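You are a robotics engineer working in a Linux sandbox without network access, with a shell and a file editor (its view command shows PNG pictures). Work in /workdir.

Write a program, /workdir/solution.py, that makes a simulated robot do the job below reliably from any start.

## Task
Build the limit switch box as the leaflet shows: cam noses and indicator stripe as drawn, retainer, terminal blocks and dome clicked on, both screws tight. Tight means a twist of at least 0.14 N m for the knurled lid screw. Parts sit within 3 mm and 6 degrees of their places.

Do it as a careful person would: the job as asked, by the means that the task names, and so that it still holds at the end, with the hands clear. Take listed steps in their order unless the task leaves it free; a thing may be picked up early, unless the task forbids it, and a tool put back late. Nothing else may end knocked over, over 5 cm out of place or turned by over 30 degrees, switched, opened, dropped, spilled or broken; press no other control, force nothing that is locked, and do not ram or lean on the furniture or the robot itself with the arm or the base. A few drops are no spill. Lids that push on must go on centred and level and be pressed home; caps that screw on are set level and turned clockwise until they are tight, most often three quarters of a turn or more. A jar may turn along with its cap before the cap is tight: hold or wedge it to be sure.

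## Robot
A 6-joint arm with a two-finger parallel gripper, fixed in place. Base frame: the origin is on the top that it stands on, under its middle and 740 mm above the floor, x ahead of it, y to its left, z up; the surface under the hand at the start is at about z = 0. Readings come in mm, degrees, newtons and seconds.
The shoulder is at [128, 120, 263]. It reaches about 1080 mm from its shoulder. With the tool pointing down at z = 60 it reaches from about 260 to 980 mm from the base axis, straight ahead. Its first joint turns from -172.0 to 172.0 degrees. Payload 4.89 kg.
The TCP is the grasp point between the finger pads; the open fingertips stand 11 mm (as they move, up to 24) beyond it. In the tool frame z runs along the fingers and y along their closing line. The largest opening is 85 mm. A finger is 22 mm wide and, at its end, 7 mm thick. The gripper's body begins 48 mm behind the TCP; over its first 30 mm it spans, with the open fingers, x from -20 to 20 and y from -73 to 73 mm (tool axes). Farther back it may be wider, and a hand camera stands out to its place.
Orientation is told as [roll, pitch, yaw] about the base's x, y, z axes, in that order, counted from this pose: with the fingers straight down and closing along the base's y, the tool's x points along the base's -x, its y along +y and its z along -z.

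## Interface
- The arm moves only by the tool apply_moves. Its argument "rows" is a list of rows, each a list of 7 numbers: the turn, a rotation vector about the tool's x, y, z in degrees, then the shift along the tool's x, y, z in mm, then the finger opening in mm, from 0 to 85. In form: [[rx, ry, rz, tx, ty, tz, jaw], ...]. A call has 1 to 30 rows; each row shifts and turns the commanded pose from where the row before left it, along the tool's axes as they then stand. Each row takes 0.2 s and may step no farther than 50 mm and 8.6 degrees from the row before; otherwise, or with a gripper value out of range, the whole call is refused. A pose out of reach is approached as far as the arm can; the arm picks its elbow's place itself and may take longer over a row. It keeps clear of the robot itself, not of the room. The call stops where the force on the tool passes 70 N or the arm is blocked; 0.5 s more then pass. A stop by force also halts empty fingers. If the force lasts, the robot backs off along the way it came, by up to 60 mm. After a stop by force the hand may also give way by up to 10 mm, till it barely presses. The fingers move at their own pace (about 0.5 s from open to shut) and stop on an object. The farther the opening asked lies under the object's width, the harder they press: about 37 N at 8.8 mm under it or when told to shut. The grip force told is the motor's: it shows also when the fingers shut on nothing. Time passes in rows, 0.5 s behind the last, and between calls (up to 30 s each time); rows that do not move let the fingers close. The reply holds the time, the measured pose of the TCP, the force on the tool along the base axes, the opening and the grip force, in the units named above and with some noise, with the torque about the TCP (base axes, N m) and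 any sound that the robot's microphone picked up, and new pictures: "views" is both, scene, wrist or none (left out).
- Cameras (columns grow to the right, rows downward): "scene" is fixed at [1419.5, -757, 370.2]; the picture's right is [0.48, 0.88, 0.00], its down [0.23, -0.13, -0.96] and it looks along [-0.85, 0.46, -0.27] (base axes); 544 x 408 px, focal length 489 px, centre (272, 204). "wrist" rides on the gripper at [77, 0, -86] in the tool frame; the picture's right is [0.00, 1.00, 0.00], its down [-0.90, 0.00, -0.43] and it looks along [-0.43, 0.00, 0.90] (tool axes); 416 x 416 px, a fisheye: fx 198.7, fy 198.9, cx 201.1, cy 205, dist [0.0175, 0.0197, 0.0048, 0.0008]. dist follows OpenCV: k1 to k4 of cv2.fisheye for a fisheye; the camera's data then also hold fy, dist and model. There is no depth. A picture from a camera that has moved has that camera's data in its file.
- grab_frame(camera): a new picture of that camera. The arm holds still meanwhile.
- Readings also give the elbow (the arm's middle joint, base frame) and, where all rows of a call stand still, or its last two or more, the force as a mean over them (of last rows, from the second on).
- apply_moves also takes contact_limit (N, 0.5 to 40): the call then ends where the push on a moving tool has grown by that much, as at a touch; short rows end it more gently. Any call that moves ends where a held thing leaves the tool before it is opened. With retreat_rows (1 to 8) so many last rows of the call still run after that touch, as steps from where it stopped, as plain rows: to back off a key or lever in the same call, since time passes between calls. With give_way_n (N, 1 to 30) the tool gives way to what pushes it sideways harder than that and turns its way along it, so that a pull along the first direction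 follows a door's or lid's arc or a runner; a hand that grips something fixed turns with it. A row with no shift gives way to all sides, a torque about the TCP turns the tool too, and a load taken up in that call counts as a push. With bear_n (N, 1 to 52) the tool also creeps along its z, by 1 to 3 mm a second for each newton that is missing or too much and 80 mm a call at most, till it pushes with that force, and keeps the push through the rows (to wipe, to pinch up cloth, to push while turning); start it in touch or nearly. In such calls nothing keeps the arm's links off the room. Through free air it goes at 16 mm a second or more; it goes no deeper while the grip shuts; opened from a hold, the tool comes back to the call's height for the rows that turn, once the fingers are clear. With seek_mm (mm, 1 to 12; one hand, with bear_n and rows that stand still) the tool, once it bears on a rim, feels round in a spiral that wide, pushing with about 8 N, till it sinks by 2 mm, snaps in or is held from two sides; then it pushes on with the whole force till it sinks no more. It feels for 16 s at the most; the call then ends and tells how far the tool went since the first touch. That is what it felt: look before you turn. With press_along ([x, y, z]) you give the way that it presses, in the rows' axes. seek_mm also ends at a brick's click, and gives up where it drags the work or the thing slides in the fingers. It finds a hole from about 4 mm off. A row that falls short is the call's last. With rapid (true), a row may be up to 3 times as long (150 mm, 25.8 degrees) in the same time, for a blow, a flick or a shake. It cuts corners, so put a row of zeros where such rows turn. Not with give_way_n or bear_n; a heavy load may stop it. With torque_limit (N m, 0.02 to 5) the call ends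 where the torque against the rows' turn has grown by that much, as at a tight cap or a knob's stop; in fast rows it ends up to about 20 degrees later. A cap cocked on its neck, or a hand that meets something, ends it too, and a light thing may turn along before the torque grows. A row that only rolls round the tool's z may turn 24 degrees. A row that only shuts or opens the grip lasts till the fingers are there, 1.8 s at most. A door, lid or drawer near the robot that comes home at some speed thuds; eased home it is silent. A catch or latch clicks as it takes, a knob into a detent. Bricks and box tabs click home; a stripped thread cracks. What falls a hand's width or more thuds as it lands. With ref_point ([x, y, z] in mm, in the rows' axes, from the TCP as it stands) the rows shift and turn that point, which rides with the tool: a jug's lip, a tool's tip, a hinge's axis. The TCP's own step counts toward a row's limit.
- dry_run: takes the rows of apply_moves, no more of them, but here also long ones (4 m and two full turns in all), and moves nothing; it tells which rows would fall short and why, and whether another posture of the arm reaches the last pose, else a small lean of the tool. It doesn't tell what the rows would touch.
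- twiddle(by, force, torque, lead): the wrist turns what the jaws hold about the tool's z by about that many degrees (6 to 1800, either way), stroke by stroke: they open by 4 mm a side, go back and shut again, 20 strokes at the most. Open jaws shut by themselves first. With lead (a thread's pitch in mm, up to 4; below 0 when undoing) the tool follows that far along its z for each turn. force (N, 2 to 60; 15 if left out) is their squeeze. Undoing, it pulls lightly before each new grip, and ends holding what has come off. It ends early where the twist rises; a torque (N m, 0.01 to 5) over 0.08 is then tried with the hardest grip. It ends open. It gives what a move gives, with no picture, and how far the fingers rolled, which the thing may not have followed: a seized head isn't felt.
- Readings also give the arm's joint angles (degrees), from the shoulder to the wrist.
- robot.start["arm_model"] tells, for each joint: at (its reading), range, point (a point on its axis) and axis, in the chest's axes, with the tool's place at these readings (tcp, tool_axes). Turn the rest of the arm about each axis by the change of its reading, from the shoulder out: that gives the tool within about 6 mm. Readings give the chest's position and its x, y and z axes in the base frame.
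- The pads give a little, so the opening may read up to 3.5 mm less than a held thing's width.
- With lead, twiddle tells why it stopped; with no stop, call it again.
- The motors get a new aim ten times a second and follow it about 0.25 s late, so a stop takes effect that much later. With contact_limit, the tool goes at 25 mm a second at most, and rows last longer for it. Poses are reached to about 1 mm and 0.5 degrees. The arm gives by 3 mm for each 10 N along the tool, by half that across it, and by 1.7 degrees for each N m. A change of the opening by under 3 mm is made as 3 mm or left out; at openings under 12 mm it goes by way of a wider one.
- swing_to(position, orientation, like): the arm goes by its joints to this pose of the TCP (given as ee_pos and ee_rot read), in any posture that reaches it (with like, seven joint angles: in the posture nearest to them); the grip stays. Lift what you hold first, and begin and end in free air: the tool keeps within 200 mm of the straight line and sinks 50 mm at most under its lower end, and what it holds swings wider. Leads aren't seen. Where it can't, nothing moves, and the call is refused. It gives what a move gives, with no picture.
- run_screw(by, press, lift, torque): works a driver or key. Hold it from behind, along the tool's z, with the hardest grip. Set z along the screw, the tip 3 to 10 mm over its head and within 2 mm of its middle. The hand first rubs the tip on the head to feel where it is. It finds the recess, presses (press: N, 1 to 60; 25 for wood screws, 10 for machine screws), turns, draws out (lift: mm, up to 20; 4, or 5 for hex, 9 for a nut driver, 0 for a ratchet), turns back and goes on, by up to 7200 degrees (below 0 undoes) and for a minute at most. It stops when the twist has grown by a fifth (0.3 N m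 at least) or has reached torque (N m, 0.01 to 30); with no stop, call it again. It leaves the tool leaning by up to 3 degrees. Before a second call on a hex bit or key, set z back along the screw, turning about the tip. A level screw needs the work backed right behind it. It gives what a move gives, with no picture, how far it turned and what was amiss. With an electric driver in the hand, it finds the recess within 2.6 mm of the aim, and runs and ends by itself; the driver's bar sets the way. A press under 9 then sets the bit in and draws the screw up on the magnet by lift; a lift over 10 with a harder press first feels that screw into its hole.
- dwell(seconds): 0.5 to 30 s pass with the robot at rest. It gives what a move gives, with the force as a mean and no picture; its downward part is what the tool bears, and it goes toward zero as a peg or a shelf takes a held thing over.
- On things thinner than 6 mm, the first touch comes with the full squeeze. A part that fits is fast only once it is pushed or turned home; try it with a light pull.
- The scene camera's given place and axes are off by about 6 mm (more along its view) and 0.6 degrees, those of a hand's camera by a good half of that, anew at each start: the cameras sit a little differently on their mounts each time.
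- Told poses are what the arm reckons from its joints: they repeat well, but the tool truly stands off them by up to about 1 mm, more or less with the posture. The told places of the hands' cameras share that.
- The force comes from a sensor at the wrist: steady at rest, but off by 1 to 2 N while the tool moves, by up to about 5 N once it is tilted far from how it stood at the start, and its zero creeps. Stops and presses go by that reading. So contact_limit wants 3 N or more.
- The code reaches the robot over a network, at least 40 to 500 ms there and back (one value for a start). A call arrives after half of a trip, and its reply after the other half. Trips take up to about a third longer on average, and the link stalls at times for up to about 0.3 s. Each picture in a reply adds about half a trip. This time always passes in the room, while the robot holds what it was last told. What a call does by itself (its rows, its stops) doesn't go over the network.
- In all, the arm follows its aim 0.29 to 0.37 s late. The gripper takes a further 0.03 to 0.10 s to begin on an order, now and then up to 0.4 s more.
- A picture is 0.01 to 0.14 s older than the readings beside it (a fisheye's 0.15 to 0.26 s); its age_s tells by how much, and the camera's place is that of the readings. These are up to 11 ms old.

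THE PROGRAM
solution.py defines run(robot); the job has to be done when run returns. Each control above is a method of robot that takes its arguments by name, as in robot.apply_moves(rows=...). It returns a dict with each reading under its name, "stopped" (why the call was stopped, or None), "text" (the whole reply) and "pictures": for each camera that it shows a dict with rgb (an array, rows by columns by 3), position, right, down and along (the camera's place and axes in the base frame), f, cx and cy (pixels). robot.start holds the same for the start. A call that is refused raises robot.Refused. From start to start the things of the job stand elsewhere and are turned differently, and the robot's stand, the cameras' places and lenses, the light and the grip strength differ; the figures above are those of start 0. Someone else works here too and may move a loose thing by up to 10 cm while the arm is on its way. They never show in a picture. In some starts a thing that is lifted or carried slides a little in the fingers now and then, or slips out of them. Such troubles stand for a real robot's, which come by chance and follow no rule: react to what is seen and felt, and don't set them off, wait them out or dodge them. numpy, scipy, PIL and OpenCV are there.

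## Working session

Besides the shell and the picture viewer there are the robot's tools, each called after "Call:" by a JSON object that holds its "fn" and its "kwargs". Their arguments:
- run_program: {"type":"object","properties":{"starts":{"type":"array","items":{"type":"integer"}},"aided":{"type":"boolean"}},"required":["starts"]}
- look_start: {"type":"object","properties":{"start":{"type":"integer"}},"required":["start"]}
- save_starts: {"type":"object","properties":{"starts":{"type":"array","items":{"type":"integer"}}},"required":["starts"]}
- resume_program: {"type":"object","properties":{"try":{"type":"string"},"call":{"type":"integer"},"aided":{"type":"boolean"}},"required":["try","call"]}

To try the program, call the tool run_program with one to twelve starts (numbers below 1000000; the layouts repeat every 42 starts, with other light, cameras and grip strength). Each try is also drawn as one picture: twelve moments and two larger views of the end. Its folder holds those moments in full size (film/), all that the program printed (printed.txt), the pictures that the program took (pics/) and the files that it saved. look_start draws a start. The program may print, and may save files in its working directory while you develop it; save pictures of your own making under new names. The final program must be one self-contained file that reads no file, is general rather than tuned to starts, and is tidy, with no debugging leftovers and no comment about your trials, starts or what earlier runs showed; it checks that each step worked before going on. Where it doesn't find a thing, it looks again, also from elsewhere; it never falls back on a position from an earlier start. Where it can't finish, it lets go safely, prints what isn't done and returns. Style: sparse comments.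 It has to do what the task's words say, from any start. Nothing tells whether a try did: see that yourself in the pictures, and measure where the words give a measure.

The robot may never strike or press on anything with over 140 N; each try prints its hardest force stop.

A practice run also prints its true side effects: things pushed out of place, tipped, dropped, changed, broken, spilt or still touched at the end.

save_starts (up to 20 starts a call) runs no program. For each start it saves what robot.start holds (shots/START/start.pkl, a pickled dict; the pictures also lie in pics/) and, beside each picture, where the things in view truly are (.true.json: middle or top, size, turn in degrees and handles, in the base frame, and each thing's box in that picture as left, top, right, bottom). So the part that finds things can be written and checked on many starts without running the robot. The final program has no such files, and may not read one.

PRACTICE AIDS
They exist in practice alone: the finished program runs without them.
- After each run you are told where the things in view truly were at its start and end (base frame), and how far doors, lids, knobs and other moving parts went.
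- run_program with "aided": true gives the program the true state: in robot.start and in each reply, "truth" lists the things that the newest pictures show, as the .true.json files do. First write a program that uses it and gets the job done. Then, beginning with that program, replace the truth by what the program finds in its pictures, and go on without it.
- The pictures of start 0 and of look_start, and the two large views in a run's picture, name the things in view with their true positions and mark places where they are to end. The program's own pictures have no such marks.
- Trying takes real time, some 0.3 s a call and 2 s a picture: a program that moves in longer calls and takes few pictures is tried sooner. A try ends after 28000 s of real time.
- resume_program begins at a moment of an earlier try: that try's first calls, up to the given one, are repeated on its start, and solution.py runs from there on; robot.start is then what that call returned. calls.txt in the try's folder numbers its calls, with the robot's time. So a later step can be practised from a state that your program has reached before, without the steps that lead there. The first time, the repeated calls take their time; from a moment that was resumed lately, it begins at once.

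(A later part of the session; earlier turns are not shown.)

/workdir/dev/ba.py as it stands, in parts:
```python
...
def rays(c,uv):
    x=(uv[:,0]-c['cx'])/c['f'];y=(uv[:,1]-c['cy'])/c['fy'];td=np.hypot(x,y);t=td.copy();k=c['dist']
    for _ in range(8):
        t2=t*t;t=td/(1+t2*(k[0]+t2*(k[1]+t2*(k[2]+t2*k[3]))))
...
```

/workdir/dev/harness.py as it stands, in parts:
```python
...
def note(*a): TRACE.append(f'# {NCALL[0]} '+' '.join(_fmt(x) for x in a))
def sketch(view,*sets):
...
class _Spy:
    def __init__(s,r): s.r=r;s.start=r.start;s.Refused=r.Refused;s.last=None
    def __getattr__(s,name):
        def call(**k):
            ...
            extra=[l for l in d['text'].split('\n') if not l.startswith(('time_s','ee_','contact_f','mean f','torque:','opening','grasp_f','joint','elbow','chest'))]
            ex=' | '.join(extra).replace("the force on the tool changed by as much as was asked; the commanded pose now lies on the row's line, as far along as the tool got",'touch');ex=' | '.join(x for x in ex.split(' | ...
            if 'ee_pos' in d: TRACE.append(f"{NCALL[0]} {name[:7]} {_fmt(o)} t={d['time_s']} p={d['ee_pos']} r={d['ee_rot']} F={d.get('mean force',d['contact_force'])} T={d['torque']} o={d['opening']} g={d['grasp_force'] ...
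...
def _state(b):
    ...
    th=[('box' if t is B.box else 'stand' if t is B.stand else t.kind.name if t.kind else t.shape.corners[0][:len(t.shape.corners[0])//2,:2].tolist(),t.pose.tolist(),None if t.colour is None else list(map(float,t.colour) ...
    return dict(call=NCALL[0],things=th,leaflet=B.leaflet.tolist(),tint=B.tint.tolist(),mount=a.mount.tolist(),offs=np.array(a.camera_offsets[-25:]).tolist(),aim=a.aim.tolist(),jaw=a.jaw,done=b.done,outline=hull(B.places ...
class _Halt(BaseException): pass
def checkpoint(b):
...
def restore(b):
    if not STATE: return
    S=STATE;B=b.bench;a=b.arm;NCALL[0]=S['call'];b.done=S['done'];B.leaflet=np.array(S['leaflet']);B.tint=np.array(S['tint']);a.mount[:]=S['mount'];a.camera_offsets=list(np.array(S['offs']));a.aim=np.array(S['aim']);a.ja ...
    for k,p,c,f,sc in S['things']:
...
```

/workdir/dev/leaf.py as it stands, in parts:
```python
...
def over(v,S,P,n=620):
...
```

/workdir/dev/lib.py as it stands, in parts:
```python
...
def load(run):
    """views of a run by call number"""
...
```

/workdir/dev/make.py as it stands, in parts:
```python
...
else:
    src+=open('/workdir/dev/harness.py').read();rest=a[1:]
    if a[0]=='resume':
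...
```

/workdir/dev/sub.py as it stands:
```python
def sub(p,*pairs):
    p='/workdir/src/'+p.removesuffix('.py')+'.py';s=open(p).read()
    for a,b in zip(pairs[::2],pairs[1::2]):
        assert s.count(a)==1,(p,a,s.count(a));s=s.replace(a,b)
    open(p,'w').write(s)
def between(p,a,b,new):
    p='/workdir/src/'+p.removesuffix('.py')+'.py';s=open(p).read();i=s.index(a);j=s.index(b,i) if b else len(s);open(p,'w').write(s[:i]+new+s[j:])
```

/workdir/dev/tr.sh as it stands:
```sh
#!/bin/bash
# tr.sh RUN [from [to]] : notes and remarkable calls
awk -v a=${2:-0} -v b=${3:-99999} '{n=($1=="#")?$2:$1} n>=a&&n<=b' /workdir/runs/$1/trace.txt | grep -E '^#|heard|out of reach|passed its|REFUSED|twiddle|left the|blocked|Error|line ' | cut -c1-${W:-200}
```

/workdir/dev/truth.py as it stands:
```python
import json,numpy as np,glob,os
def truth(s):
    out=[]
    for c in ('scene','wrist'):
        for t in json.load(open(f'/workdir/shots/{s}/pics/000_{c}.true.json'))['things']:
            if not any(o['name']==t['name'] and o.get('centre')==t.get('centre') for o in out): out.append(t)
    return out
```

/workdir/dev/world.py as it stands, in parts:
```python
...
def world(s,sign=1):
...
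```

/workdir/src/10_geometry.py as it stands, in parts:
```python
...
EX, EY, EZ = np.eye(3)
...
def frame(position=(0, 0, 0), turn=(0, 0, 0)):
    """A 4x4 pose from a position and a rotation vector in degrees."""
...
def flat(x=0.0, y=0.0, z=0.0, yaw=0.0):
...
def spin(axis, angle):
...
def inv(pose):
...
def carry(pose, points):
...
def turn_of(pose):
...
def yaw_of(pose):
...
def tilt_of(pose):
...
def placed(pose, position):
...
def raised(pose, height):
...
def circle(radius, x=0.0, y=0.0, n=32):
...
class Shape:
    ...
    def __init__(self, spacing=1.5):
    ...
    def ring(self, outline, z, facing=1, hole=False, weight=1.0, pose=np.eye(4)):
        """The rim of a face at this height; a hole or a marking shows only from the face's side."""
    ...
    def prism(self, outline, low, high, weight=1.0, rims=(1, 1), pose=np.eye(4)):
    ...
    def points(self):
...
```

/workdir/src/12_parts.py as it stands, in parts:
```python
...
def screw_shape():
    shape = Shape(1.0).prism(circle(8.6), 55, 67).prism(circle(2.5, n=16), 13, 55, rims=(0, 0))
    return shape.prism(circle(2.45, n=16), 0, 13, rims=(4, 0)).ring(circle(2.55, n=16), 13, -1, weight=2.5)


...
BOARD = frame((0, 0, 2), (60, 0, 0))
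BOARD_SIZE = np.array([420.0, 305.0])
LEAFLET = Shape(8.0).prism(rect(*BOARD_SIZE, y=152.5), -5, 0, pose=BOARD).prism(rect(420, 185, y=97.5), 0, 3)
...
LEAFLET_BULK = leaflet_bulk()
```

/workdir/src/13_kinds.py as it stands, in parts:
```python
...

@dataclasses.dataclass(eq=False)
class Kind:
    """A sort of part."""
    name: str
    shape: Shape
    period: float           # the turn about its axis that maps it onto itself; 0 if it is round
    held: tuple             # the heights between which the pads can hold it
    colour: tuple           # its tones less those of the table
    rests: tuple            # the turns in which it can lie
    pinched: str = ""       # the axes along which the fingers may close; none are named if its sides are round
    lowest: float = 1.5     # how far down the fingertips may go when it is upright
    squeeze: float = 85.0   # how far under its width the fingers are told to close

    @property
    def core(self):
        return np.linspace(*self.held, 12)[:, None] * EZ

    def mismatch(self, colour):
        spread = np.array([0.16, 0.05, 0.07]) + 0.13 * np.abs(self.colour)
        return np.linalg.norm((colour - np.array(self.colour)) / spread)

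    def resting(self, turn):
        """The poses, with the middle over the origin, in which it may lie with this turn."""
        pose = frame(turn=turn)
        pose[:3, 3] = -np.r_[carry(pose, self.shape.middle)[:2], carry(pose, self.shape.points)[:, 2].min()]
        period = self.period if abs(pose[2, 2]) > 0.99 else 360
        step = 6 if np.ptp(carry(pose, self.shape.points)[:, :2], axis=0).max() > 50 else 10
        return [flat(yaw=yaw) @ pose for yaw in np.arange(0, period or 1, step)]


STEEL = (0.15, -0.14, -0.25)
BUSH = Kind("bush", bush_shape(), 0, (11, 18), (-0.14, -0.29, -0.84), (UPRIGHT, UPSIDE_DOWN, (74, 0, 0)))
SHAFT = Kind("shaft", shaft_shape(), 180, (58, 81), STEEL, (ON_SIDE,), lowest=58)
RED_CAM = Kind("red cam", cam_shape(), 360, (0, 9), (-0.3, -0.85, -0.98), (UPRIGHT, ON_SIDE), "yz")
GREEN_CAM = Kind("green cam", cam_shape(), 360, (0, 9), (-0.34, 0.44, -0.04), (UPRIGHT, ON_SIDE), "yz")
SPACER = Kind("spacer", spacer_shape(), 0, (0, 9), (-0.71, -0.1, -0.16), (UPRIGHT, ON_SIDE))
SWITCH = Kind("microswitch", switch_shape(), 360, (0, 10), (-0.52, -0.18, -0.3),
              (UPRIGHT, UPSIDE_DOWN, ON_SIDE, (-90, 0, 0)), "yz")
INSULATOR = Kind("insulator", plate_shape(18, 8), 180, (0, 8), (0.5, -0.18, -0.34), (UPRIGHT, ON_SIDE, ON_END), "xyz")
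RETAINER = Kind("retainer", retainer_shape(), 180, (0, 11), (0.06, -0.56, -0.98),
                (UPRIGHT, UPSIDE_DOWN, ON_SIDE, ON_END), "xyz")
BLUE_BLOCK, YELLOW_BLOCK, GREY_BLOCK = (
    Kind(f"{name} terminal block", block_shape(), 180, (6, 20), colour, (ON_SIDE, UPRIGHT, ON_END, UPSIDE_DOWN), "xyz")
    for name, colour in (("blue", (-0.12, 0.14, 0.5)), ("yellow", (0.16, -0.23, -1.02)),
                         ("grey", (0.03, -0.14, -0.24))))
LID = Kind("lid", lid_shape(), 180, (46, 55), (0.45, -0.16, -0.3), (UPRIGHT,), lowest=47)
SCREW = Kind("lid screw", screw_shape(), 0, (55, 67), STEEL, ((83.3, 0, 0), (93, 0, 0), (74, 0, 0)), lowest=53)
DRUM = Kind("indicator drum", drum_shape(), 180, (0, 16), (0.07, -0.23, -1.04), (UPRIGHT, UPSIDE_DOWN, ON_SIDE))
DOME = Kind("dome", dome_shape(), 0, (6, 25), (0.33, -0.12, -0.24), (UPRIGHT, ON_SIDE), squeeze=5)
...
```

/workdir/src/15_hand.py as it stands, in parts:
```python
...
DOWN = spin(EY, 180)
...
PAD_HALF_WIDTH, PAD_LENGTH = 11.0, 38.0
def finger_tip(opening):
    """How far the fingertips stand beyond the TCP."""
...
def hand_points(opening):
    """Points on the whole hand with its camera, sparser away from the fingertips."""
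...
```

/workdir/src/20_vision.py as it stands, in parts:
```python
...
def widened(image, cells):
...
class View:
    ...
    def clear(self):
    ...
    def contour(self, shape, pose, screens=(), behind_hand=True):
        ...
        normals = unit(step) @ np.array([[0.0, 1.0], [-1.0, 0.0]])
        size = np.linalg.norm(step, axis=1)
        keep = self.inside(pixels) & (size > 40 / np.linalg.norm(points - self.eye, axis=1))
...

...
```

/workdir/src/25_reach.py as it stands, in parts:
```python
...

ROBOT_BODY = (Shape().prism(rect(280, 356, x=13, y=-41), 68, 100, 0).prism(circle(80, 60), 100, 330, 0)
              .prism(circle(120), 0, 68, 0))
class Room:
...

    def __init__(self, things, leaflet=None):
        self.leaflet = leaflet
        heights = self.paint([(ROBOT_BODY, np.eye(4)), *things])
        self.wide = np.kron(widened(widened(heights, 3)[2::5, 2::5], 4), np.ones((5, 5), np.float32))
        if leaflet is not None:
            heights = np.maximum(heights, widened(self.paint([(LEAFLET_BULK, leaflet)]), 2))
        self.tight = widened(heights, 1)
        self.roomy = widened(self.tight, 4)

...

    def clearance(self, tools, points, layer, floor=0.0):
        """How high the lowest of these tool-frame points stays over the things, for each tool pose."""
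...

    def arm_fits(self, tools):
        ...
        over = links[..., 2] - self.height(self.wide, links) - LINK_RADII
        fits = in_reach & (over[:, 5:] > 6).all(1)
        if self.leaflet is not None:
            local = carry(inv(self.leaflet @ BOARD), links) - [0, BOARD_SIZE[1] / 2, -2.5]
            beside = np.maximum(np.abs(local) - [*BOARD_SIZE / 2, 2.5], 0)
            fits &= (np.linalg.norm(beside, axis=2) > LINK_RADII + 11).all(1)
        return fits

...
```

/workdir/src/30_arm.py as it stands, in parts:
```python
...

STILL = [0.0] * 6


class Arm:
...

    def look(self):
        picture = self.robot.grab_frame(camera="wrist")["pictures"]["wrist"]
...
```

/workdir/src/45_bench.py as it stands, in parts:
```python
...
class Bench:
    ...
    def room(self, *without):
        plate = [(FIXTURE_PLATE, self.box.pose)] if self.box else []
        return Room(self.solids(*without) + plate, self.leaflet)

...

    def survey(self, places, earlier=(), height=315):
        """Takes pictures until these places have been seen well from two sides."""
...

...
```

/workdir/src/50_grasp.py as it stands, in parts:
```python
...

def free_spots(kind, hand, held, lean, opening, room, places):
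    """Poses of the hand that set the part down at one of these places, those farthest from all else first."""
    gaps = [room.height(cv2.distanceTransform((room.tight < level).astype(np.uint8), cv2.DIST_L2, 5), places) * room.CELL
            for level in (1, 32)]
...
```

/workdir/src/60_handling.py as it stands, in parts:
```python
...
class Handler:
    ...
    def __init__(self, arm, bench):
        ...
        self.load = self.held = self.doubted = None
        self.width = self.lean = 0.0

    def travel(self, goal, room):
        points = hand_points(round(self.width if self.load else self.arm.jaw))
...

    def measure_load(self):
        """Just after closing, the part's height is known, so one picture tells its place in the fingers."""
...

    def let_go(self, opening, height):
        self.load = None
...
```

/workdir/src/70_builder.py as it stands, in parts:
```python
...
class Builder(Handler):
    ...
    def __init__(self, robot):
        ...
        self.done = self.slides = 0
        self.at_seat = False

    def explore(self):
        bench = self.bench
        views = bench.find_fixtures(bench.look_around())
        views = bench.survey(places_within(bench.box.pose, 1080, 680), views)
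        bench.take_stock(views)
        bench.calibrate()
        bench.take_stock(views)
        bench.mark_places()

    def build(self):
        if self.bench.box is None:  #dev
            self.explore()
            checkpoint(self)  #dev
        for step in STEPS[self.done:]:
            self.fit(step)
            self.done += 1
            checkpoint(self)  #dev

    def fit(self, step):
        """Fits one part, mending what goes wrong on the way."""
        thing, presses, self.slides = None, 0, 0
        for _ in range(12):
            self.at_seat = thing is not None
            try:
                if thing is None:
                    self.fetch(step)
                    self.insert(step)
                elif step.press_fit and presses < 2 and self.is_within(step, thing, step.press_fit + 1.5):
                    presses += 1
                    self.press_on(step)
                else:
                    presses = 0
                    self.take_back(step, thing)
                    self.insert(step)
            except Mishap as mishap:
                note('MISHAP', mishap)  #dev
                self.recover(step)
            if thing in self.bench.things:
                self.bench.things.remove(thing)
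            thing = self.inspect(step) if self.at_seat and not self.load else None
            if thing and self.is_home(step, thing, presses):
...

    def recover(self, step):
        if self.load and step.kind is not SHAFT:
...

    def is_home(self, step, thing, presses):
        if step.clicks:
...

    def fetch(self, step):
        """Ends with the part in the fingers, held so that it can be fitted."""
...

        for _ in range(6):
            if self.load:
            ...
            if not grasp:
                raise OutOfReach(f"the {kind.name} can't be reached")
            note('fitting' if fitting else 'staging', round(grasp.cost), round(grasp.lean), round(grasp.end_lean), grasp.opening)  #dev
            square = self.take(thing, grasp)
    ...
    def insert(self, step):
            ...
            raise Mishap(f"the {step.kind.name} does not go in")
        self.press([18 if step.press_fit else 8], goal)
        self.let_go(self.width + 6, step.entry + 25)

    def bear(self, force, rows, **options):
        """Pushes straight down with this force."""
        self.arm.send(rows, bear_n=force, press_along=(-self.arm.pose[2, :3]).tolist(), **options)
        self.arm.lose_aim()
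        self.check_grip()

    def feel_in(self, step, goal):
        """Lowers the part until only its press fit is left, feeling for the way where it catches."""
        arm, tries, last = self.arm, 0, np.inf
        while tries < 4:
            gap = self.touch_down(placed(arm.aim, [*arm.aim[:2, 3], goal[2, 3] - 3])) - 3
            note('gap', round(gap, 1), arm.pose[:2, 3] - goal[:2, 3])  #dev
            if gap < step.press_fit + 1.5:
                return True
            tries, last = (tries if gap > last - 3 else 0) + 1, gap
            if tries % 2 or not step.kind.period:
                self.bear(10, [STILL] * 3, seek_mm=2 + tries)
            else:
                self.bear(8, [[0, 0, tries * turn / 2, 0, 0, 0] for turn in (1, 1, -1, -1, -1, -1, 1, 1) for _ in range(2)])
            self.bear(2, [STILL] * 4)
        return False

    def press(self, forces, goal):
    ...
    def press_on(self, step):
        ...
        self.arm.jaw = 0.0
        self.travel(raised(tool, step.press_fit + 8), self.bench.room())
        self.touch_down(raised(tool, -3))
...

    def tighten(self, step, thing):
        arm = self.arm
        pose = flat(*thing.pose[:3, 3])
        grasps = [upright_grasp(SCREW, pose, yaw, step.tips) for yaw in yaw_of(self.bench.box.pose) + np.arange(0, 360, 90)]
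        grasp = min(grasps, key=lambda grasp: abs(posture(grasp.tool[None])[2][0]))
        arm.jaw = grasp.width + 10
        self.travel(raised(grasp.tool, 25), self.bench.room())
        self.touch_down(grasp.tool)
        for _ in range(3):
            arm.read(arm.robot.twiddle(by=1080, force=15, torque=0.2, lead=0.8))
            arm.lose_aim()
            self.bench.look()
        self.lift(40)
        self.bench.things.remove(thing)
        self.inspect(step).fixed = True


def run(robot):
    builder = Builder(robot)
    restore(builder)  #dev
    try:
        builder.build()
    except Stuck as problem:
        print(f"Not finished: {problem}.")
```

View /workdir/v/a.jpg

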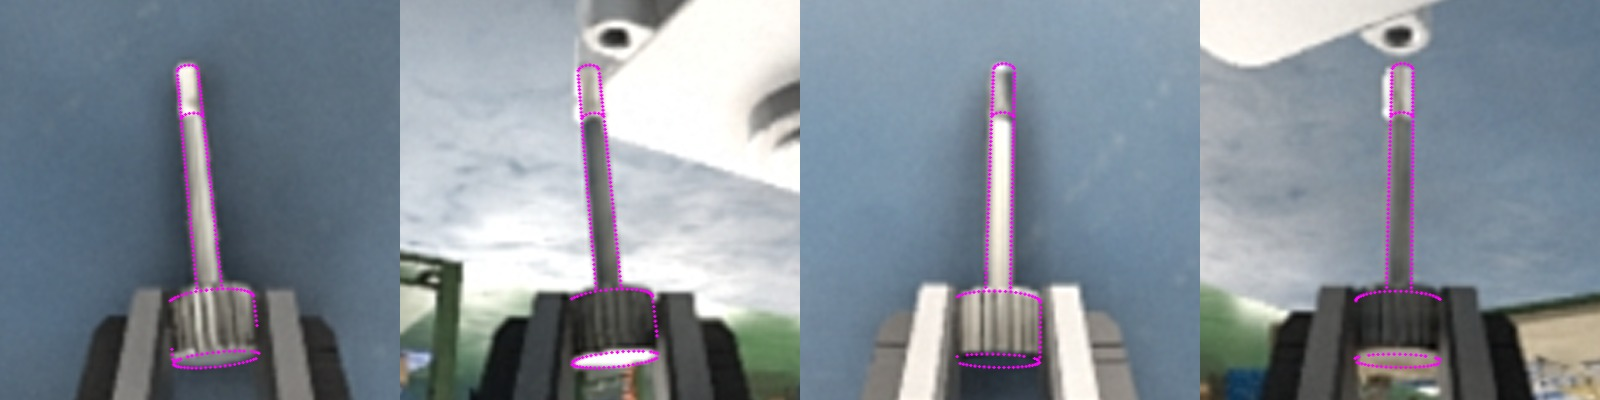

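```bash
cd /workdir && cat > /tmp/e.py <<'E'
exec(open('/workdir/dev/sub.py').read())
sub('12_parts',"""    return shape.prism(circle(2.45, n=16), 0, 13, rims=(4, 0)).ring(circle(2.55, n=16), 13, -1, weight=2.5)""","""    return shape.prism(circle(2.45, n=16), 0.4, 13, rims=(2.5, 0)).ring(circle(2.55, n=16), 13.6, -1, weight=1.5)""")
between('13_kinds','@dataclasses.dataclass(eq=False)\nclass Step:',None,'''@dataclasses.dataclass(eq=False)
class Step:
    """One part of the leaflet's plan; places are in the box frame."""
    kind: Kind
    seat: np.ndarray
    entry: float             # how far over its seat it first meets something
    tips: float              # the fingertips' height on the part
    hands: tuple = (0, 180)  # the yaws of the hand for which there is room at the seat
    forced: float = 0.0      # the last stretch, which takes pressing or turning
    clicks: bool = False
    push: float = 8.0        # how hard it can be pushed without sliding in the fingers


ANY_HAND = tuple(range(0, 360, 30))
STEPS = [
    Step(BUSH, flat(z=18), 12, 11.5, forced=8, push=18),
    Step(SHAFT, flat(z=11.5), 25, 58, ANY_HAND),
    Step(RED_CAM, flat(z=36, yaw=180), 69, 1.5),
    Step(SPACER, flat(z=45), 60, 1.5),
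    Step(GREEN_CAM, flat(z=54, yaw=-90), 51, 1.5, (90, 270)),
    Step(SWITCH, flat(-40, 0, 35), 33, 1.5),
    Step(INSULATOR, flat(-40, 0, 45), 23, 1.5),
    Step(SWITCH, flat(-40, 0, 53), 15, 1.5),
    Step(RETAINER, flat(-40, 0, 63), 5, 1.5, (0, 90, 180, 270), 3, True, 18),
    Step(BLUE_BLOCK, flat(38, 0, 25), 5, 9, (0, 180), 3, True, 18),
    Step(YELLOW_BLOCK, flat(38, -22, 25), 5, 14.5, (90, 270), 3, True, 18),
    Step(GREY_BLOCK, flat(38, 22, 25), 5, 14.5, (90, 270), 3, True, 18),
    Step(LID, flat(z=34), 32, 47, ANY_HAND),
    Step(SCREW, flat(-72, 0, 25), 55, 59.5, ANY_HAND, 5),
    Step(SCREW, flat(72, 0, 25), 55, 59.5, ANY_HAND, 5),
    Step(DRUM, flat(z=93.3), 12, 3, ANY_HAND),
    Step(DOME, flat(z=89), 23, 10, ANY_HAND, 3, True),
]
''')
sub('25_reach','''            local = carry(inv(self.leaflet @ BOARD), links) - [0, BOARD_SIZE[1] / 2, -2.5]
            beside = np.maximum(np.abs(local) - [*BOARD_SIZE / 2, 2.5], 0)
            fits &= (np.linalg.norm(beside, axis=2) > LINK_RADII + 11).all(1)
''','''            fits &= (board_gap(self.leaflet, links) > LINK_RADII + 11).all(1)
''','''ROBOT_BODY = (''','''def board_gap(leaflet, points):
    """How far the points are from the leaflet's board."""
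    local = carry(inv(leaflet @ BOARD), points) - [0, BOARD_SIZE[1] / 2, -2.5]
    return np.linalg.norm(np.maximum(np.abs(local) - [*BOARD_SIZE / 2, 2.5], 0), axis=-1)


ROBOT_BODY = (''')
open('/workdir/src/55_leaflet.py','w').write('''

# ---------------------------------------------------------------- making way for the arm

LEAFLET_GRIP = BOARD @ frame((0, BOARD_SIZE[1] - 3, -2.5), (90, 0, 0))


def slid(home, along, back, yaw):
    """The leaflet's pose after sliding along the table's edge, back toward it, and about its near rear corner."""
    return home @ flat(along - 210, back + 190, 0, yaw) @ flat(210, -190)


def foot_gaps(leaflet, things):
    """How far each thing is from the ground that the leaflet covers."""
    local = [carry(inv(leaflet) @ thing.pose, thing.shape.points) for thing in things]
    return np.array([np.maximum(np.abs(points[:, 0]) - 210, -points[:, 1]).min() for points in local])


def upper_arm_places(target):
    """Where the upper arm would be for the many ways in which the hand can come to a target."""
    options = itertools.product(range(0, 360, 30), (-30, -15, 0, 15, 30, 45))
    in_reach, _, _, links = posture(np.array([pointing_down(target, yaw, lean) for yaw, lean in options]))
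    return links[in_reach, :17]


def leaflet_way(home, offset, things):
    """Offsets that take the leaflet to where the arm can get at all things; none if it is best left where it is."""
    things = [thing for thing in things if carry(inv(home), thing.middle)[1] < 110]
    targets = [thing.middle * [1, 1, 0] + 30 * EZ for thing in things] + [around_base(-80, 500, 300)]
    arms = [links for links in map(upper_arm_places, targets) if len(links)]
    gaps = foot_gaps(slid(home, *offset), things)

    def hindrance(offset):
        shares = [(board_gap(slid(home, *offset), links) > LINK_RADII[:17] + 18).all(1).mean() for links in arms]
        return np.maximum(0.6 - np.array(shares), 0).sum()

    def cost(way):
        along, back, yaw = way[-1]
        leaflet = slid(home, *way[-1])
        crowding = np.maximum(np.minimum(gaps, 50) - foot_gaps(leaflet, things), 0).sum()
        corner = np.linalg.norm((carry(leaflet @ BOARD, (-210, 305, 0)) - SHOULDER)[:2])
        return 400 * hindrance(way[-1]) + crowding + 0.3 * back + yaw + 0.3 * abs(corner - 340)

    def free(way):
        corners = [offset, *way]
        passed = np.vstack([np.linspace(a, b, 8) for a, b in zip(corners, corners[1:])])
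        return all((foot_gaps(slid(home, *at), things) > np.minimum(gaps, 14) - 4).all() for at in passed)

    now = hindrance(offset)
    if now < 0.25:
        return []
    ways = [[(offset[0] + 20, back, yaw), (offset[0] + along, back, yaw)]
            for along in range(20, 280, 20) for back in (0, 20, 40) for yaw in (0, 5, 10, 15) if back + 3.7 * yaw < 60]
    return next((way for way in sorted(ways, key=cost) if hindrance(way[-1]) < now - 0.2 and free(way)), [])
''')
between('60_handling','    def measure_load(self):','    def let_go(','''    def best_hold(self, view, axes, spread, turns=(0,), swings=(0,), shifts=(0,), **options):
        """The part's likeliest place in the fingers, sought about the hand's axes, and how much it explains."""
        shape, expected = self.load.shape, view.tool @ self.held
        pivot = carry(expected, self.load.kind.core.mean(0))
        guesses = [nudged(expected, np.r_[0, 0, 0, axes @ (0, swing, turn)], pivot) for turn in turns for swing in swings]
        guesses = scan(shape, guesses, [view], np.outer(shifts, axes[:, 0]), keep=5)
        fits = [refine(shape, pose, [view], np.array(spread), axes=axes, **options) for pose in guesses]
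        lengths = np.array([np.ptp(view.project(carry(pose, shape.points))[:, 1]) for pose in (expected, *fits)])
        ratings = np.array([match_score(shape, pose, [view]) - 0.25 for pose in fits]) * lengths[1:] / lengths[0]
        change = inv(view.tool) @ fits[ratings.argmax()]  #dev
        note('hold', len(shifts), round(ratings.max() + .25, 2), change[:3, 3] - self.held[:3, 3], turn_of(change @ inv(self.held)))  #dev
        sketch(view, [(shape, fits[ratings.argmax()])])  #dev
        return inv(view.tool) @ fits[ratings.argmax()], ratings.max()

    def measure_load(self):
        """Just after closing, the part's height is known, so one picture tells its place in the fingers."""
        view = self.bench.look()
        turns = np.arange(-9, 9.1, 1.5) if self.load.kind is SCREW else (0,)
        self.held, _ = self.best_hold(view, (view.tool @ spin(EY, self.lean))[:3, :3], (0.6, 0.3, 0.1, 0.1, 0.1, 2),
                                      turns, screens=self.bench.screens(self.load))

    def has_slid(self):
        """Whether the part shows plainly better at another place in the fingers."""
        view, kind = self.bench.look(), self.load.kind
        axes, turns = view.tool[:3, :3], np.arange(-8, 8.1, 2) if kind is SCREW else (0,)
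        self.held, rating = self.best_hold(view, axes, (0.15, 0.3, 0.05, 0.1, 0.1, 1), turns, reaches=(2, 1.5))
        swings = range(-24, 25, 3) if kind in (SCREW, LID) else (0,)
        held, better = self.best_hold(view, axes, (1, 0.3, 0.1, 0.1, 1, 2), (0,), swings, np.arange(-10, 10.1, 0.7))
        moved = np.linalg.norm(carry(held, kind.shape.points) - carry(self.held, kind.shape.points), axis=1).max()
        if moved > 1.5 and better > rating + 0.1:
            self.held = held
            return True
        return False

''')
sub('60_handling','''        self.width = self.lean = 0.0
''','''        self.width = self.lean = 0.0
        self.leaflet_home, self.leaflet_offset = None, (0, 0, 0)
''')
open('/workdir/src/60_handling.py','a').write('''
    def slide_leaflet(self, way):
        """Takes the leaflet by its upper edge and moves it through these offsets."""
        arm, bench = self.arm, self.bench
        for _ in range(3):
            with contextlib.suppress(Mishap):
                bench.locate_leaflet()
                poses = np.array([bench.leaflet, *(slid(self.leaflet_home, *offset) for offset in way)])
                grip = min(LEAFLET_GRIP, LEAFLET_GRIP @ flat(yaw=180),
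                           key=lambda grip: np.abs(posture(poses @ grip)[2]).max())
                start, *tools = poses @ grip
                arm.jaw = 50.0
                self.travel(start @ frame((0, 0, -50)), bench.room())
                held = arm.move(start, speed=25, contact_limit=6)
                if held:
                    arm.grip(0)
                    held = 1 < arm.opening < 12
                if held:
                    note('leaflet held', arm.opening, arm.force)  #dev
                    arm.move(raised(start, 3), speed=25)
                    held = arm.move(*(raised(tool, 3) for tool in tools), speed=25, contact_limit=15)
                    arm.move(placed(arm.aim, [*arm.aim[:2, 3], start[2, 3]]), speed=25, settle=2)
                    bench.leaflet = flat(*(arm.pose @ inv(grip))[:2, 3], 0, yaw_of(arm.pose @ inv(grip)))
                arm.grip(50)
                arm.reach(arm.aim @ frame((0, 0, -55)), speed=100)
                if held:
                    self.leaflet_offset = way[-1]
                    return bench.locate_leaflet()
        raise Stuck("the leaflet could not be moved")

    def make_way(self):
        """Moves the leaflet aside if the upper arm would strike it; tells whether it did."""
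        if not any(self.leaflet_offset):
            self.leaflet_home = self.bench.leaflet
        way = leaflet_way(self.leaflet_home, self.leaflet_offset, self.bench.things)
        note('way', way)  #dev
        if way:
            self.slide_leaflet(way)
        return bool(way)

    def put_leaflet_back(self):
        along, back, yaw = self.leaflet_offset
        if along > 20 or back or yaw:
            self.slide_leaflet([(35, back, yaw), (15, 0, 0)])
''')
sub('45_bench','''    def survey(self, places''','''    def locate_leaflet(self):
        """Looks afresh at where the leaflet stands."""
        room, views = self.room(), []
        for x, turn in ((-40, 0), (120, 90), (60, 180), (60, -90)):
            if len(views) < 2:
                tool = pointing_down(carry(self.leaflet, (x, 80, 350)), yaw_of(self.leaflet) + turn)
                views += filter(None, [self.view_from(tool, room)])
        if views:
            pose = refine(LEAFLET, self.leaflet, views, ON_TABLE, reaches=(6, 5, 3, 2, 2))
            fit = pose, match_score(LEAFLET, pose, views)
            note('leaflet', len(views), round(fit[1], 2), (inv(self.leaflet) @ pose)[:3, 3], round(yaw_of(inv(self.leaflet) @ pose), 1))  #dev
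            if fit[1] < 0.5:
                fit = max(fit, find_leaflet(views, self.tint), key=lambda fit: fit[1])
            self.leaflet = fit[0]

    def survey(self, places''')
between('70_builder','    def explore(self):','    def recover(','''    def explore(self):
        bench = self.bench
        views = bench.find_fixtures(bench.look_around())
        views = bench.survey(places_within(bench.box.pose, 1080, 680), views)
        bench.take_stock(views)
        if self.make_way():
            views = bench.survey(places_within(bench.box.pose, 1080, 680))
        bench.calibrate()
        bench.leaflet = refine(LEAFLET, bench.leaflet, views, ON_TABLE, reaches=(5, 3, 2))
        bench.take_stock(views)
        bench.mark_places()
        self.make_way()

    def build(self):
        if self.bench.box is None:  #dev
            self.explore()
            checkpoint(self)  #dev
        for step in STEPS[self.done:]:
            self.fit(step)
            self.done += 1
            checkpoint(self)  #dev

    def clear_up(self):
        """Puts down what is held, puts the leaflet back and takes the hand away."""
        if self.load:
            with contextlib.suppress(Mishap, Stuck):
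                self.put_aside(self.lean)
        if self.load:
            self.arm.move(placed(self.arm.aim, self.arm.aim[:3, 3] * [1, 1, 0]), speed=25, contact_limit=4)
            self.let_go(self.width + 10, 60)
        self.put_leaflet_back()
        self.lift(max(0, 220 - self.arm.aim[2, 3]))

    def fit(self, step):
        """Fits one part, mending what goes wrong on the way."""
        thing, drives, setbacks, self.slides = None, 0, 0, 0
        for _ in range(16):
            self.at_seat = thing is not None
            try:
                if thing is None:
                    drives = 0
                    self.fetch(step)
                    self.insert(step)
                elif step.forced and drives < 3 and self.is_within(step, thing, step.forced + 2):
                    drives += 1
                    self.tighten(step, thing) if step.kind is SCREW else self.press_on(step)
                elif step.kind is SCREW and drives:
                    break
                else:
                    drives = 0
                    self.take_back(step, thing)
                    self.insert(step)
            except (Mishap, OutOfReach) as mishap:
                note('MISHAP', mishap)  #dev
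                self.recover(step)
                if isinstance(mishap, OutOfReach) and (self.load or not self.make_way()):
                    setbacks += 1
                    if setbacks > 2:
                        raise
            if thing in self.bench.things:
                self.bench.things.remove(thing)
            thing = self.inspect(step) if self.at_seat and not self.load else None
            if thing and self.is_home(step, thing, drives):
                thing.fixed = True
                self.bench.unsettled.clear()
                return
        raise Stuck(f"the {step.kind.name} could not be fitted")

''')
between('70_builder','    def is_home(','    def fetch(','''    def is_home(self, step, thing, drives):
        if step.kind is SCREW:
            return self.tight and drives and self.is_within(step, thing, 2.8)
        if step.clicks:
            return self.is_within(step, thing, 2.5 if self.arm.clicked else 1.0) and (self.arm.clicked or drives > 2)
        return self.is_within(step, thing, 1.2 if step.forced else 2.0) and (drives or not step.forced)

''')
sub('70_builder','self.press([18 if step.press_fit else 8], goal)','self.press([step.push], goal)','if gap < step.press_fit + 1.5:','if gap < step.forced + 1.5:','raised(tool, step.press_fit + 8)','raised(tool, step.forced + 8)',
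 'self.at_seat = False\n\n    def explore','self.at_seat = self.tight = False\n\n    def explore','until only its press fit is left','until only the last stretch is left')
between('70_builder','    def tighten(',None,'''    def tighten(self, step, thing):
        """Turns the screw by its knurled head; it is tight when the twist is reached twice running."""
        arm, box = self.arm, self.bench.box.pose
        pose = placed(box, [*(box @ step.seat)[:2, 3], thing.pose[2, 3]])
        grasps = [upright_grasp(SCREW, pose, yaw_of(box) + turn, step.tips) for turn in range(0, 360, 90)]
        grasp = min(grasps, key=lambda grasp: abs(posture(grasp.tool[None])[2][0]))
        arm.jaw = grasp.width + 10
        self.travel(raised(grasp.tool, 25), self.bench.room())
        self.touch_down(grasp.tool)
        self.tight = arm.twiddle(1800) and arm.twiddle(30)
        self.lift(40)


def run(robot):
    builder = Builder(robot)
    restore(builder)  #dev
    for stage in (builder.build, builder.clear_up):
        try:
            stage()
        except (Stuck, Mishap, robot.Refused) as problem:
            print(f"Trouble: {problem}.")
    if builder.done < len(STEPS):
        print("Not fitted:", ", ".join(step.kind.name for step in STEPS[builder.done:]))
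    else:
        print("The limit switch box is built.")
''')
sub('30_arm','''    def look(self):''','''    def twiddle(self, angle):
        """Turns what is between the fingers clockwise; tells whether it ended by getting tight."""
        reply = self.read(self.robot.twiddle(by=angle, force=15, torque=TIGHT_TWIST, lead=THREAD_PITCH))
        self.lose_aim()
        self.jaw = self.opening
        return "rose to the torque" in reply["text"]

    def look(self):''','STILL = [0.0] * 6\n','STILL = [0.0] * 6\nTIGHT_TWIST, THREAD_PITCH = 0.21, 0.8\n')
s=open('/workdir/dev/harness.py').read()
s=s.replace("ex=' | '.join(x for x in ex.split(' | ') if not x.startswith('stops so far'))","so=[x for x in ex.split(' | ') if x.startswith('stops so far')];ex=' | '.join(x for x in ex.split(' | ') if x not in s.so);s.so=so or s.so")
s=s.replace("s.last=None\n","s.last=None;s.so=[]\n")
s=s.replace("home=getattr(b,'leaflet_home',B.leaflet).tolist())","home=b.leaflet_home.tolist(),offset=list(b.leaflet_offset))").replace("b.leaflet_home=np.array(S['home'])","b.leaflet_home=np.array(S['home']);b.leaflet_offset=tuple(S.get('offset',(0,0,0)))")
open('/workdir/dev/harness.py','w').write(s)
E
python3 /tmp/e.py; sed -i "s/REFUSED|twiddle/REFUSED|stops so|twiddle/" dev/tr.sh; grep -n press_fit src/*.py
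cat > dev/t_plan.py <<'E'
exec(open('/workdir/dev/lib.py').read());exec(open('/workdir/dev/world.py').read())
for s in map(int,sys.argv[1:]):
    t0=time.time();b=world(s);out=[];home=b.leaflet;off=(0,0,0)
    for _ in range(2):
        way=leaflet_way(home,off,b.things)
        if way: off=way[-1];b.leaflet=slid(home,*off);out.append(f'WAY {off} {time.time()-t0:.0f}s')
    b.mark_places()
    for step in STEPS:
        th=next((t for t in b.things if t.kind is step.kind and not t.fixed),None)
        if th is None: continue
        for rnd in range(4):
            room=b.room(th);g=fitting_grasp(step,th.pose,b.box.pose,room);rho=round(np.linalg.norm((th.middle-SHOULDER)[:2]))
            h=g or staging_grasp(th.kind,th.pose,room)
            if h is None: out.append(f'NONE {th.kind.name} {rho}');break
            if room.route(raised(pointing_down(b.box.pose[:3,3]),200),raised(h.tool,40),hand_points(h.opening)) is None: out.append(f'NOWAY {th.kind.name} {rho}')
            if g:
                end=seat_for(step,b.box.pose,g.held,room)@inv(g.held)
                if room.route(raised(g.tool,40),raised(end,step.entry+8),hand_points(g.opening)) is None: out.append(f'NOROUTE {th.kind.name}')
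                if rnd>1: out.append(f'{th.kind.name[:8]} x{rnd}')
                break
            T=list(itertools.islice(free_spots(th.kind,h.tool,h.held,h.end_lean,h.opening,room,b.places),60))
            suits=lambda p: th.kind is not SCREW or fitting_grasp(step,p,b.box.pose,room)
            sp=next((t for t in itertools.chain((t for t in T if suits(t@h.held)),T) if room.route(raised(h.tool,30),raised(t,32),hand_points(h.opening)) is not None),None)
            if sp is None: out.append(f'NOSPOT {th.kind.name} {rho} {len(T)}');break
            th.pose=sp@h.held
            if tilt_of(th.pose)<15: th.pose=flat(*th.pose[:2,3],0,yaw_of(th.pose))
        else: out.append(f'LOOP {th.kind.name}')
        th.pose=b.box.pose@step.seat;th.fixed=True
    print(s,f'{time.time()-t0:.0f}s',' | '.join(out),flush=True)
E
export OMP_NUM_THREADS=1 OPENBLAS_NUM_THREADS=1; (python3 dev/t_plan.py $(seq 0 20) > /tmp/p1.txt 2>&1 &  python3 dev/t_plan.py $(seq 21 41) > /tmp/p2.txt 2>&1; wait); cat /tmp/p1.txt /tmp/p2.txt
```

```text
0 26s NOWAY lid screw 899 | NOSPOT lid screw 899 60
1 1s WAY (220, 0, 0) 0s
2 2s WAY (160, 0, 10) 0s | yellow t x2 | grey ter x2
3 2s 
4 2s WAY (120, 0, 0) 0s
5 2s yellow t x2
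6 2s WAY (120, 0, 0) 0s
7 2s WAY (140, 0, 15) 0s
8 2s grey ter x2
9 1s yellow t x2
10 2s NONE lid screw 658
11 2s WAY (140, 0, 0) 0s | blue ter x2
12 2s WAY (140, 0, 10) 0s
13 1s yellow t x2
14 1s 
15 1s 
16 1s 
17 2s WAY (160, 0, 15) 0s | yellow t x2 | NOWAY lid screw 478 | NOROUTE lid screw
18 1s yellow t x2
19 1s 
20 2s WAY (140, 0, 15) 0s | yellow t x2
21 1s 
22 2s WAY (220, 0, 5) 0s
23 2s 
24 1s 
25 2s 
26 1s 
27 2s WAY (40, 20, 5) 0s
28 1s WAY (120, 0, 5) 0s | blue ter x2 | yellow t x2
29 2s WAY (140, 0, 0) 0s
30 3s WAY (180, 0, 15) 0s | blue ter x2 | grey ter x2
31 1s 
32 2s WAY (120, 0, 15) 0s | blue ter x2 | yellow t x2
33 2s grey ter x2
34 2s WAY (240, 0, 15) 0s
35 2s WAY (120, 0, 0) 0s
36 2s WAY (160, 0, 10) 0s | grey ter x2
37 2s yellow t x2
38 2s 
39 2s WAY (140, 0, 0) 0s | yellow t x2
40 2s WAY (60, 0, 5) 0s
41 23s WAY (100, 20, 0) 0s | NOWAY grey terminal block 730 | NOSPOT grey terminal block 730 60
```

```bash
cd /workdir && cat > /tmp/a.py <<'E'
exec(open('/workdir/dev/lib.py').read());exec(open('/workdir/dev/world.py').read())
for s,off,kind,R in ((0,(0,0,0),SCREW,899),(17,(160,0,15),SCREW,478),(41,(100,20,0),GREY_BLOCK,730)):
    b=world(s);b.leaflet=slid(b.leaflet,*off)
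    for step in STEPS:
        th=next((t for t in b.things if t.kind is step.kind and not t.fixed),None)
        if th is None: continue
        if th.kind is kind and abs(np.linalg.norm((th.middle-SHOULDER)[:2])-R)<2:
            room=b.room(th);g=fitting_grasp(step,th.pose,b.box.pose,room) or staging_grasp(kind,th.pose,room)
            print(s,g.lean,g.end_lean,g.tool[:3,3],yaw_of(g.tool@DOWN),posture(g.tool[None])[1:3],carry(inv(b.leaflet),th.middle))
            for h in (0,40,60,80,100,130,160,200,250,300):
                T=raised(g.tool,h)[None];ok,f,l,links=posture(T)
                print(h,ok,l,room.arm_fits(T),room.clearance(T,hand_points(g.opening),room.roomy,45),(board_gap(b.leaflet,links)-LINK_RADII).min().round(),(board_gap(b.leaflet,links)-LINK_RADII).argmin())
        th.pose=b.box.pose@step.seat;th.fixed=True
E
python3 /tmp/a.py
```

```text
0 0 0 [ 906.75 -359.97   27.34] 117.99999999999999 (array([-31.41]), array([-149.41])) [ 356.42 -237.4     5.76]
0 [ True] [-149.41] [ True] [-41.23] 31.0 6
40 [ True] [-149.41] [ True] [-1.23] 34.0 6
60 [False] [-149.41] [False] [18.77] 35.0 6
80 [False] [-149.41] [False] [38.77] 35.0 6
100 [False] [-149.41] [False] [58.77] 31.0 6
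130 [False] [-149.41] [False] [88.77] 34.0 6
160 [False] [-149.41] [False] [118.77] 37.0 6
200 [False] [-149.41] [False] [158.77] 41.0 6
250 [False] [-149.41] [False] [208.77] 48.0 6
300 [False] [-149.41] [False] [258.77] 55.0 6
```

```bash
cd /workdir && cat > /tmp/e.py <<'E'
exec(open('/workdir/dev/sub.py').read())
sub('25_reach','''    def __init__(self, things, leaflet=None):
        self.leaflet = leaflet
''','''    def __init__(self, things, leaflet, bearing):
        self.leaflet, self.hub = leaflet, pointing_down(around_base(bearing, 560, 330), bearing)
''','''        if leaflet is not None:
            heights = np.maximum(heights, widened(self.paint([(LEAFLET_BULK, leaflet)]), 2))
''','''        heights = np.maximum(heights, widened(self.paint([(LEAFLET_BULK, leaflet)]), 2))
''','''        fits = in_reach & (over[:, 5:] > 6).all(1)
        if self.leaflet is not None:
            fits &= (board_gap(self.leaflet, links) > LINK_RADII + 11).all(1)
        return fits
''','''        return in_reach & (over[:, 5:] > 6).all(1) & (board_gap(self.leaflet, links) > LINK_RADII + 11).all(1)
''')
sub('45_bench','return Room(self.solids(*without) + plate, self.leaflet)','return Room(self.solids(*without) + plate, self.leaflet, bearing_of(self.box.middle) if self.box else 0.0)')
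sub('50_grasp','''            return True
    return False


def cheapest''','''            return room.route(room.hub, tools[-1], points) is not None
    return False


def cheapest''')
sub('55_leaflet','def leaflet_way(home, offset, things):','def leaflet_way(home, offset, box, things):','+ 0.3 * back + yaw + 0.3','+ 0.5 * back + 2.5 * yaw + 0.3',
'''    def free(way):
''','''    def free(way):
        # The table ends close behind the leaflet, along the box's length.
        if np.diff([carry(inv(box) @ pose, (0, 90, 0))[1] for pose in (home, slid(home, *way[-1]))]) > 58:
            return False
''',' for yaw in (0, 5, 10, 15) if back + 3.7 * yaw < 60]',' for yaw in (0, 5, 10, 15, 20)]')
sub('60_handling','self.leaflet_offset, self.bench.things)','self.leaflet_offset, self.bench.box.pose, self.bench.things)')
E
python3 /tmp/e.py; sed -i 's/leaflet_way(home,off,b.things)/leaflet_way(home,off,b.box.pose,b.things)/' dev/t_plan.py
export OMP_NUM_THREADS=1 OPENBLAS_NUM_THREADS=1; (python3 dev/t_plan.py $(seq 0 20) > /tmp/p1.txt 2>&1 &  python3 dev/t_plan.py $(seq 21 41) > /tmp/p2.txt 2>&1; wait); cat /tmp/p1.txt /tmp/p2.txt | sed 's/ | [a-z ]* x2//g' | grep -E '[A-Z]'
cat > /tmp/a.py <<'E'
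exec(open('/workdir/dev/lib.py').read());exec(open('/workdir/dev/world.py').read())
print([t for t in truth(10) if 'screw' in t['name']])
b=world(10)
for t in b.things:
    if t.kind is SCREW: print(carry(inv(b.box.pose)@t.pose,[(0,0,0),(0,0,61)]))
E
python3 /tmp/a.py
```

```text
1 2s WAY (220, 0, 0) 0s
2 2s WAY (160, 40, 0) 0s
4 2s WAY (120, 0, 0) 0s
6 2s WAY (120, 0, 0) 0s
7 2s WAY (140, 20, 10) 0s
10 3s NONE lid screw 658
11 2s WAY (140, 0, 0) 0s
12 2s WAY (100, 0, 0) 0s
17 2s WAY (160, 0, 10) 0s
20 2s WAY (140, 0, 15) 0s
22 2s WAY (220, 0, 5) 0s
27 2s WAY (40, 20, 0) 0s
28 2s WAY (120, 20, 0) 0s
29 2s WAY (140, 0, 0) 0s
30 3s WAY (180, 0, 15) 0s
32 2s WAY (120, 20, 10) 0s
34 2s WAY (240, 0, 5) 0s
35 2s WAY (120, 0, 0) 0s
36 2s WAY (160, 0, 10) 0s
39 3s WAY (140, 0, 0) 0s
40 2s WAY (60, 20, 0) 0s
41 3s WAY (100, 20, 0) 0s
[{'name': 'knurled lid screw', 'centre': [359.0, 207.0, 6.0], 'size': [17.0, 17.0, 67.0], 'yaw': 101.0, 'tilt': 84, 'foot_top_z': [-9.0, 21.0], 'box': [276, 191, 284, 204]}, {'name': 'knurled lid screw', 'centre': [698.0, 159.0, 11.0], 'size': [17.0, 17.0, 67.0], 'yaw': -124.0, 'tilt': 94, 'foot_top_z': [0.0, 22.0], 'box': [252, 264, 287, 278]}]
[[-130.92  239.66    2.22]
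 [-164.84  189.36    8.6 ]]
[[ 89.11 -55.36  12.86]
 [ 29.37 -66.97   8.6 ]]
```

```bash
cd /workdir && cat > /tmp/e.py <<'E'
exec(open('/workdir/dev/sub.py').read())
sub('25_reach','''    def clearance(self''','''    def distances(self, level):
        """A layer that tells how far each place is from anything that reaches this height."""
        return cv2.distanceTransform((self.tight < level).astype(np.uint8), cv2.DIST_L2, 5) * self.CELL

    def clearance(self''')
between('50_grasp','    gaps = [room.height(cv2','    size = np','''    gaps = [room.height(room.distances(level), places) for level in (1, 32)]
''')
sub('50_grasp','def free_spots(','''def dragging(kind, pose, room):
    """From where to where the closed fingertips can draw a part away from its neighbours; None if they can't."""
    corners = carry(pose, kind.shape.points)
    top = corners[corners[:, 2] > corners[:, 2].max() - 1].mean(0)
    distances = np.minimum(room.distances(corners[:, 2].min() + 6), 25)
    shifts = shift_grid(36, 9)
    gains = [room.height(distances, corners + shift * np.array([0.3, 0.6, 1])[:, None, None]).mean() for shift in shifts]
    points = hand_points(0)
    for shift in shifts[np.argsort(gains)[::-1][:6]]:
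        for lean, yaw in itertools.product((0, -15, 15, 30), range(0, 360, 20)):
            tip = top + EZ * PAD_HALF_WIDTH * abs(np.sin(np.radians(lean)))
            start = pointing_down(tip, yaw, lean) @ frame((0, 0, -finger_tip(0)))
            tools = np.array([start, frame(shift / 2) @ start, frame(shift) @ start, raised(start, 40)])
            if (room.arm_fits(tools).all() and room.clearance(tools, points, room.tight).min() > 1
                    and room.route(room.hub, tools[-1], points)):
                return start, shift
    return None


def free_spots(''')
sub('60_handling','    def slide_leaflet(','''    def bear(self, force, rows, **options):
        """Pushes straight down with this force."""
        self.arm.send(rows, bear_n=force, press_along=(-self.arm.pose[2, :3]).tolist(), **options)
        self.arm.lose_aim()
        self.check_grip()

    def drag_clear(self, thing):
        """Draws a part that can't be gripped where it lies into the open."""
        arm = self.arm
        plan = dragging(thing.kind, thing.pose, self.bench.room(thing))
        if not plan:
            raise OutOfReach(f"the {thing.kind.name} can't be reached")
        start, shift = plan
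        note('drag', shift)  #dev
        arm.jaw = 0.0
        self.travel(raised(start, 40), self.bench.room())
        self.touch_down(raised(start, -3), 25, 4)
        self.bear(5, [STILL] * 2 + arm.rows([frame(shift) @ arm.aim], 15))
        self.lift(40)
        thing.pose, thing.score = frame(0.7 * shift) @ thing.pose, 0.0

    def slide_leaflet(''')
between('70_builder','    def bear(','    def feel_in(','')
sub('70_builder','''                raise OutOfReach(f"the {kind.name} can't be reached")
''','''                if not self.make_way():
                    self.drag_clear(thing)
                continue
''','for _ in range(6):','for _ in range(8):')
E
python3 /tmp/e.py; cat > /tmp/a.py <<'E'
exec(open('/workdir/dev/lib.py').read());exec(open('/workdir/dev/world.py').read())
b=world(10);t=[t for t in b.things if t.kind is SCREW][1]
r=dragging(SCREW,t.pose,b.room(t));print(r[0][:3,3],tilt_of(r[0]@DOWN),r[1]@b.box.pose[:3,:3])
E
python3 /tmp/a.py; python3 dev/make.py dev
```

```text
[684.68 139.25  41.37] 0.0 [  6.36 -31.82   0.  ]
```

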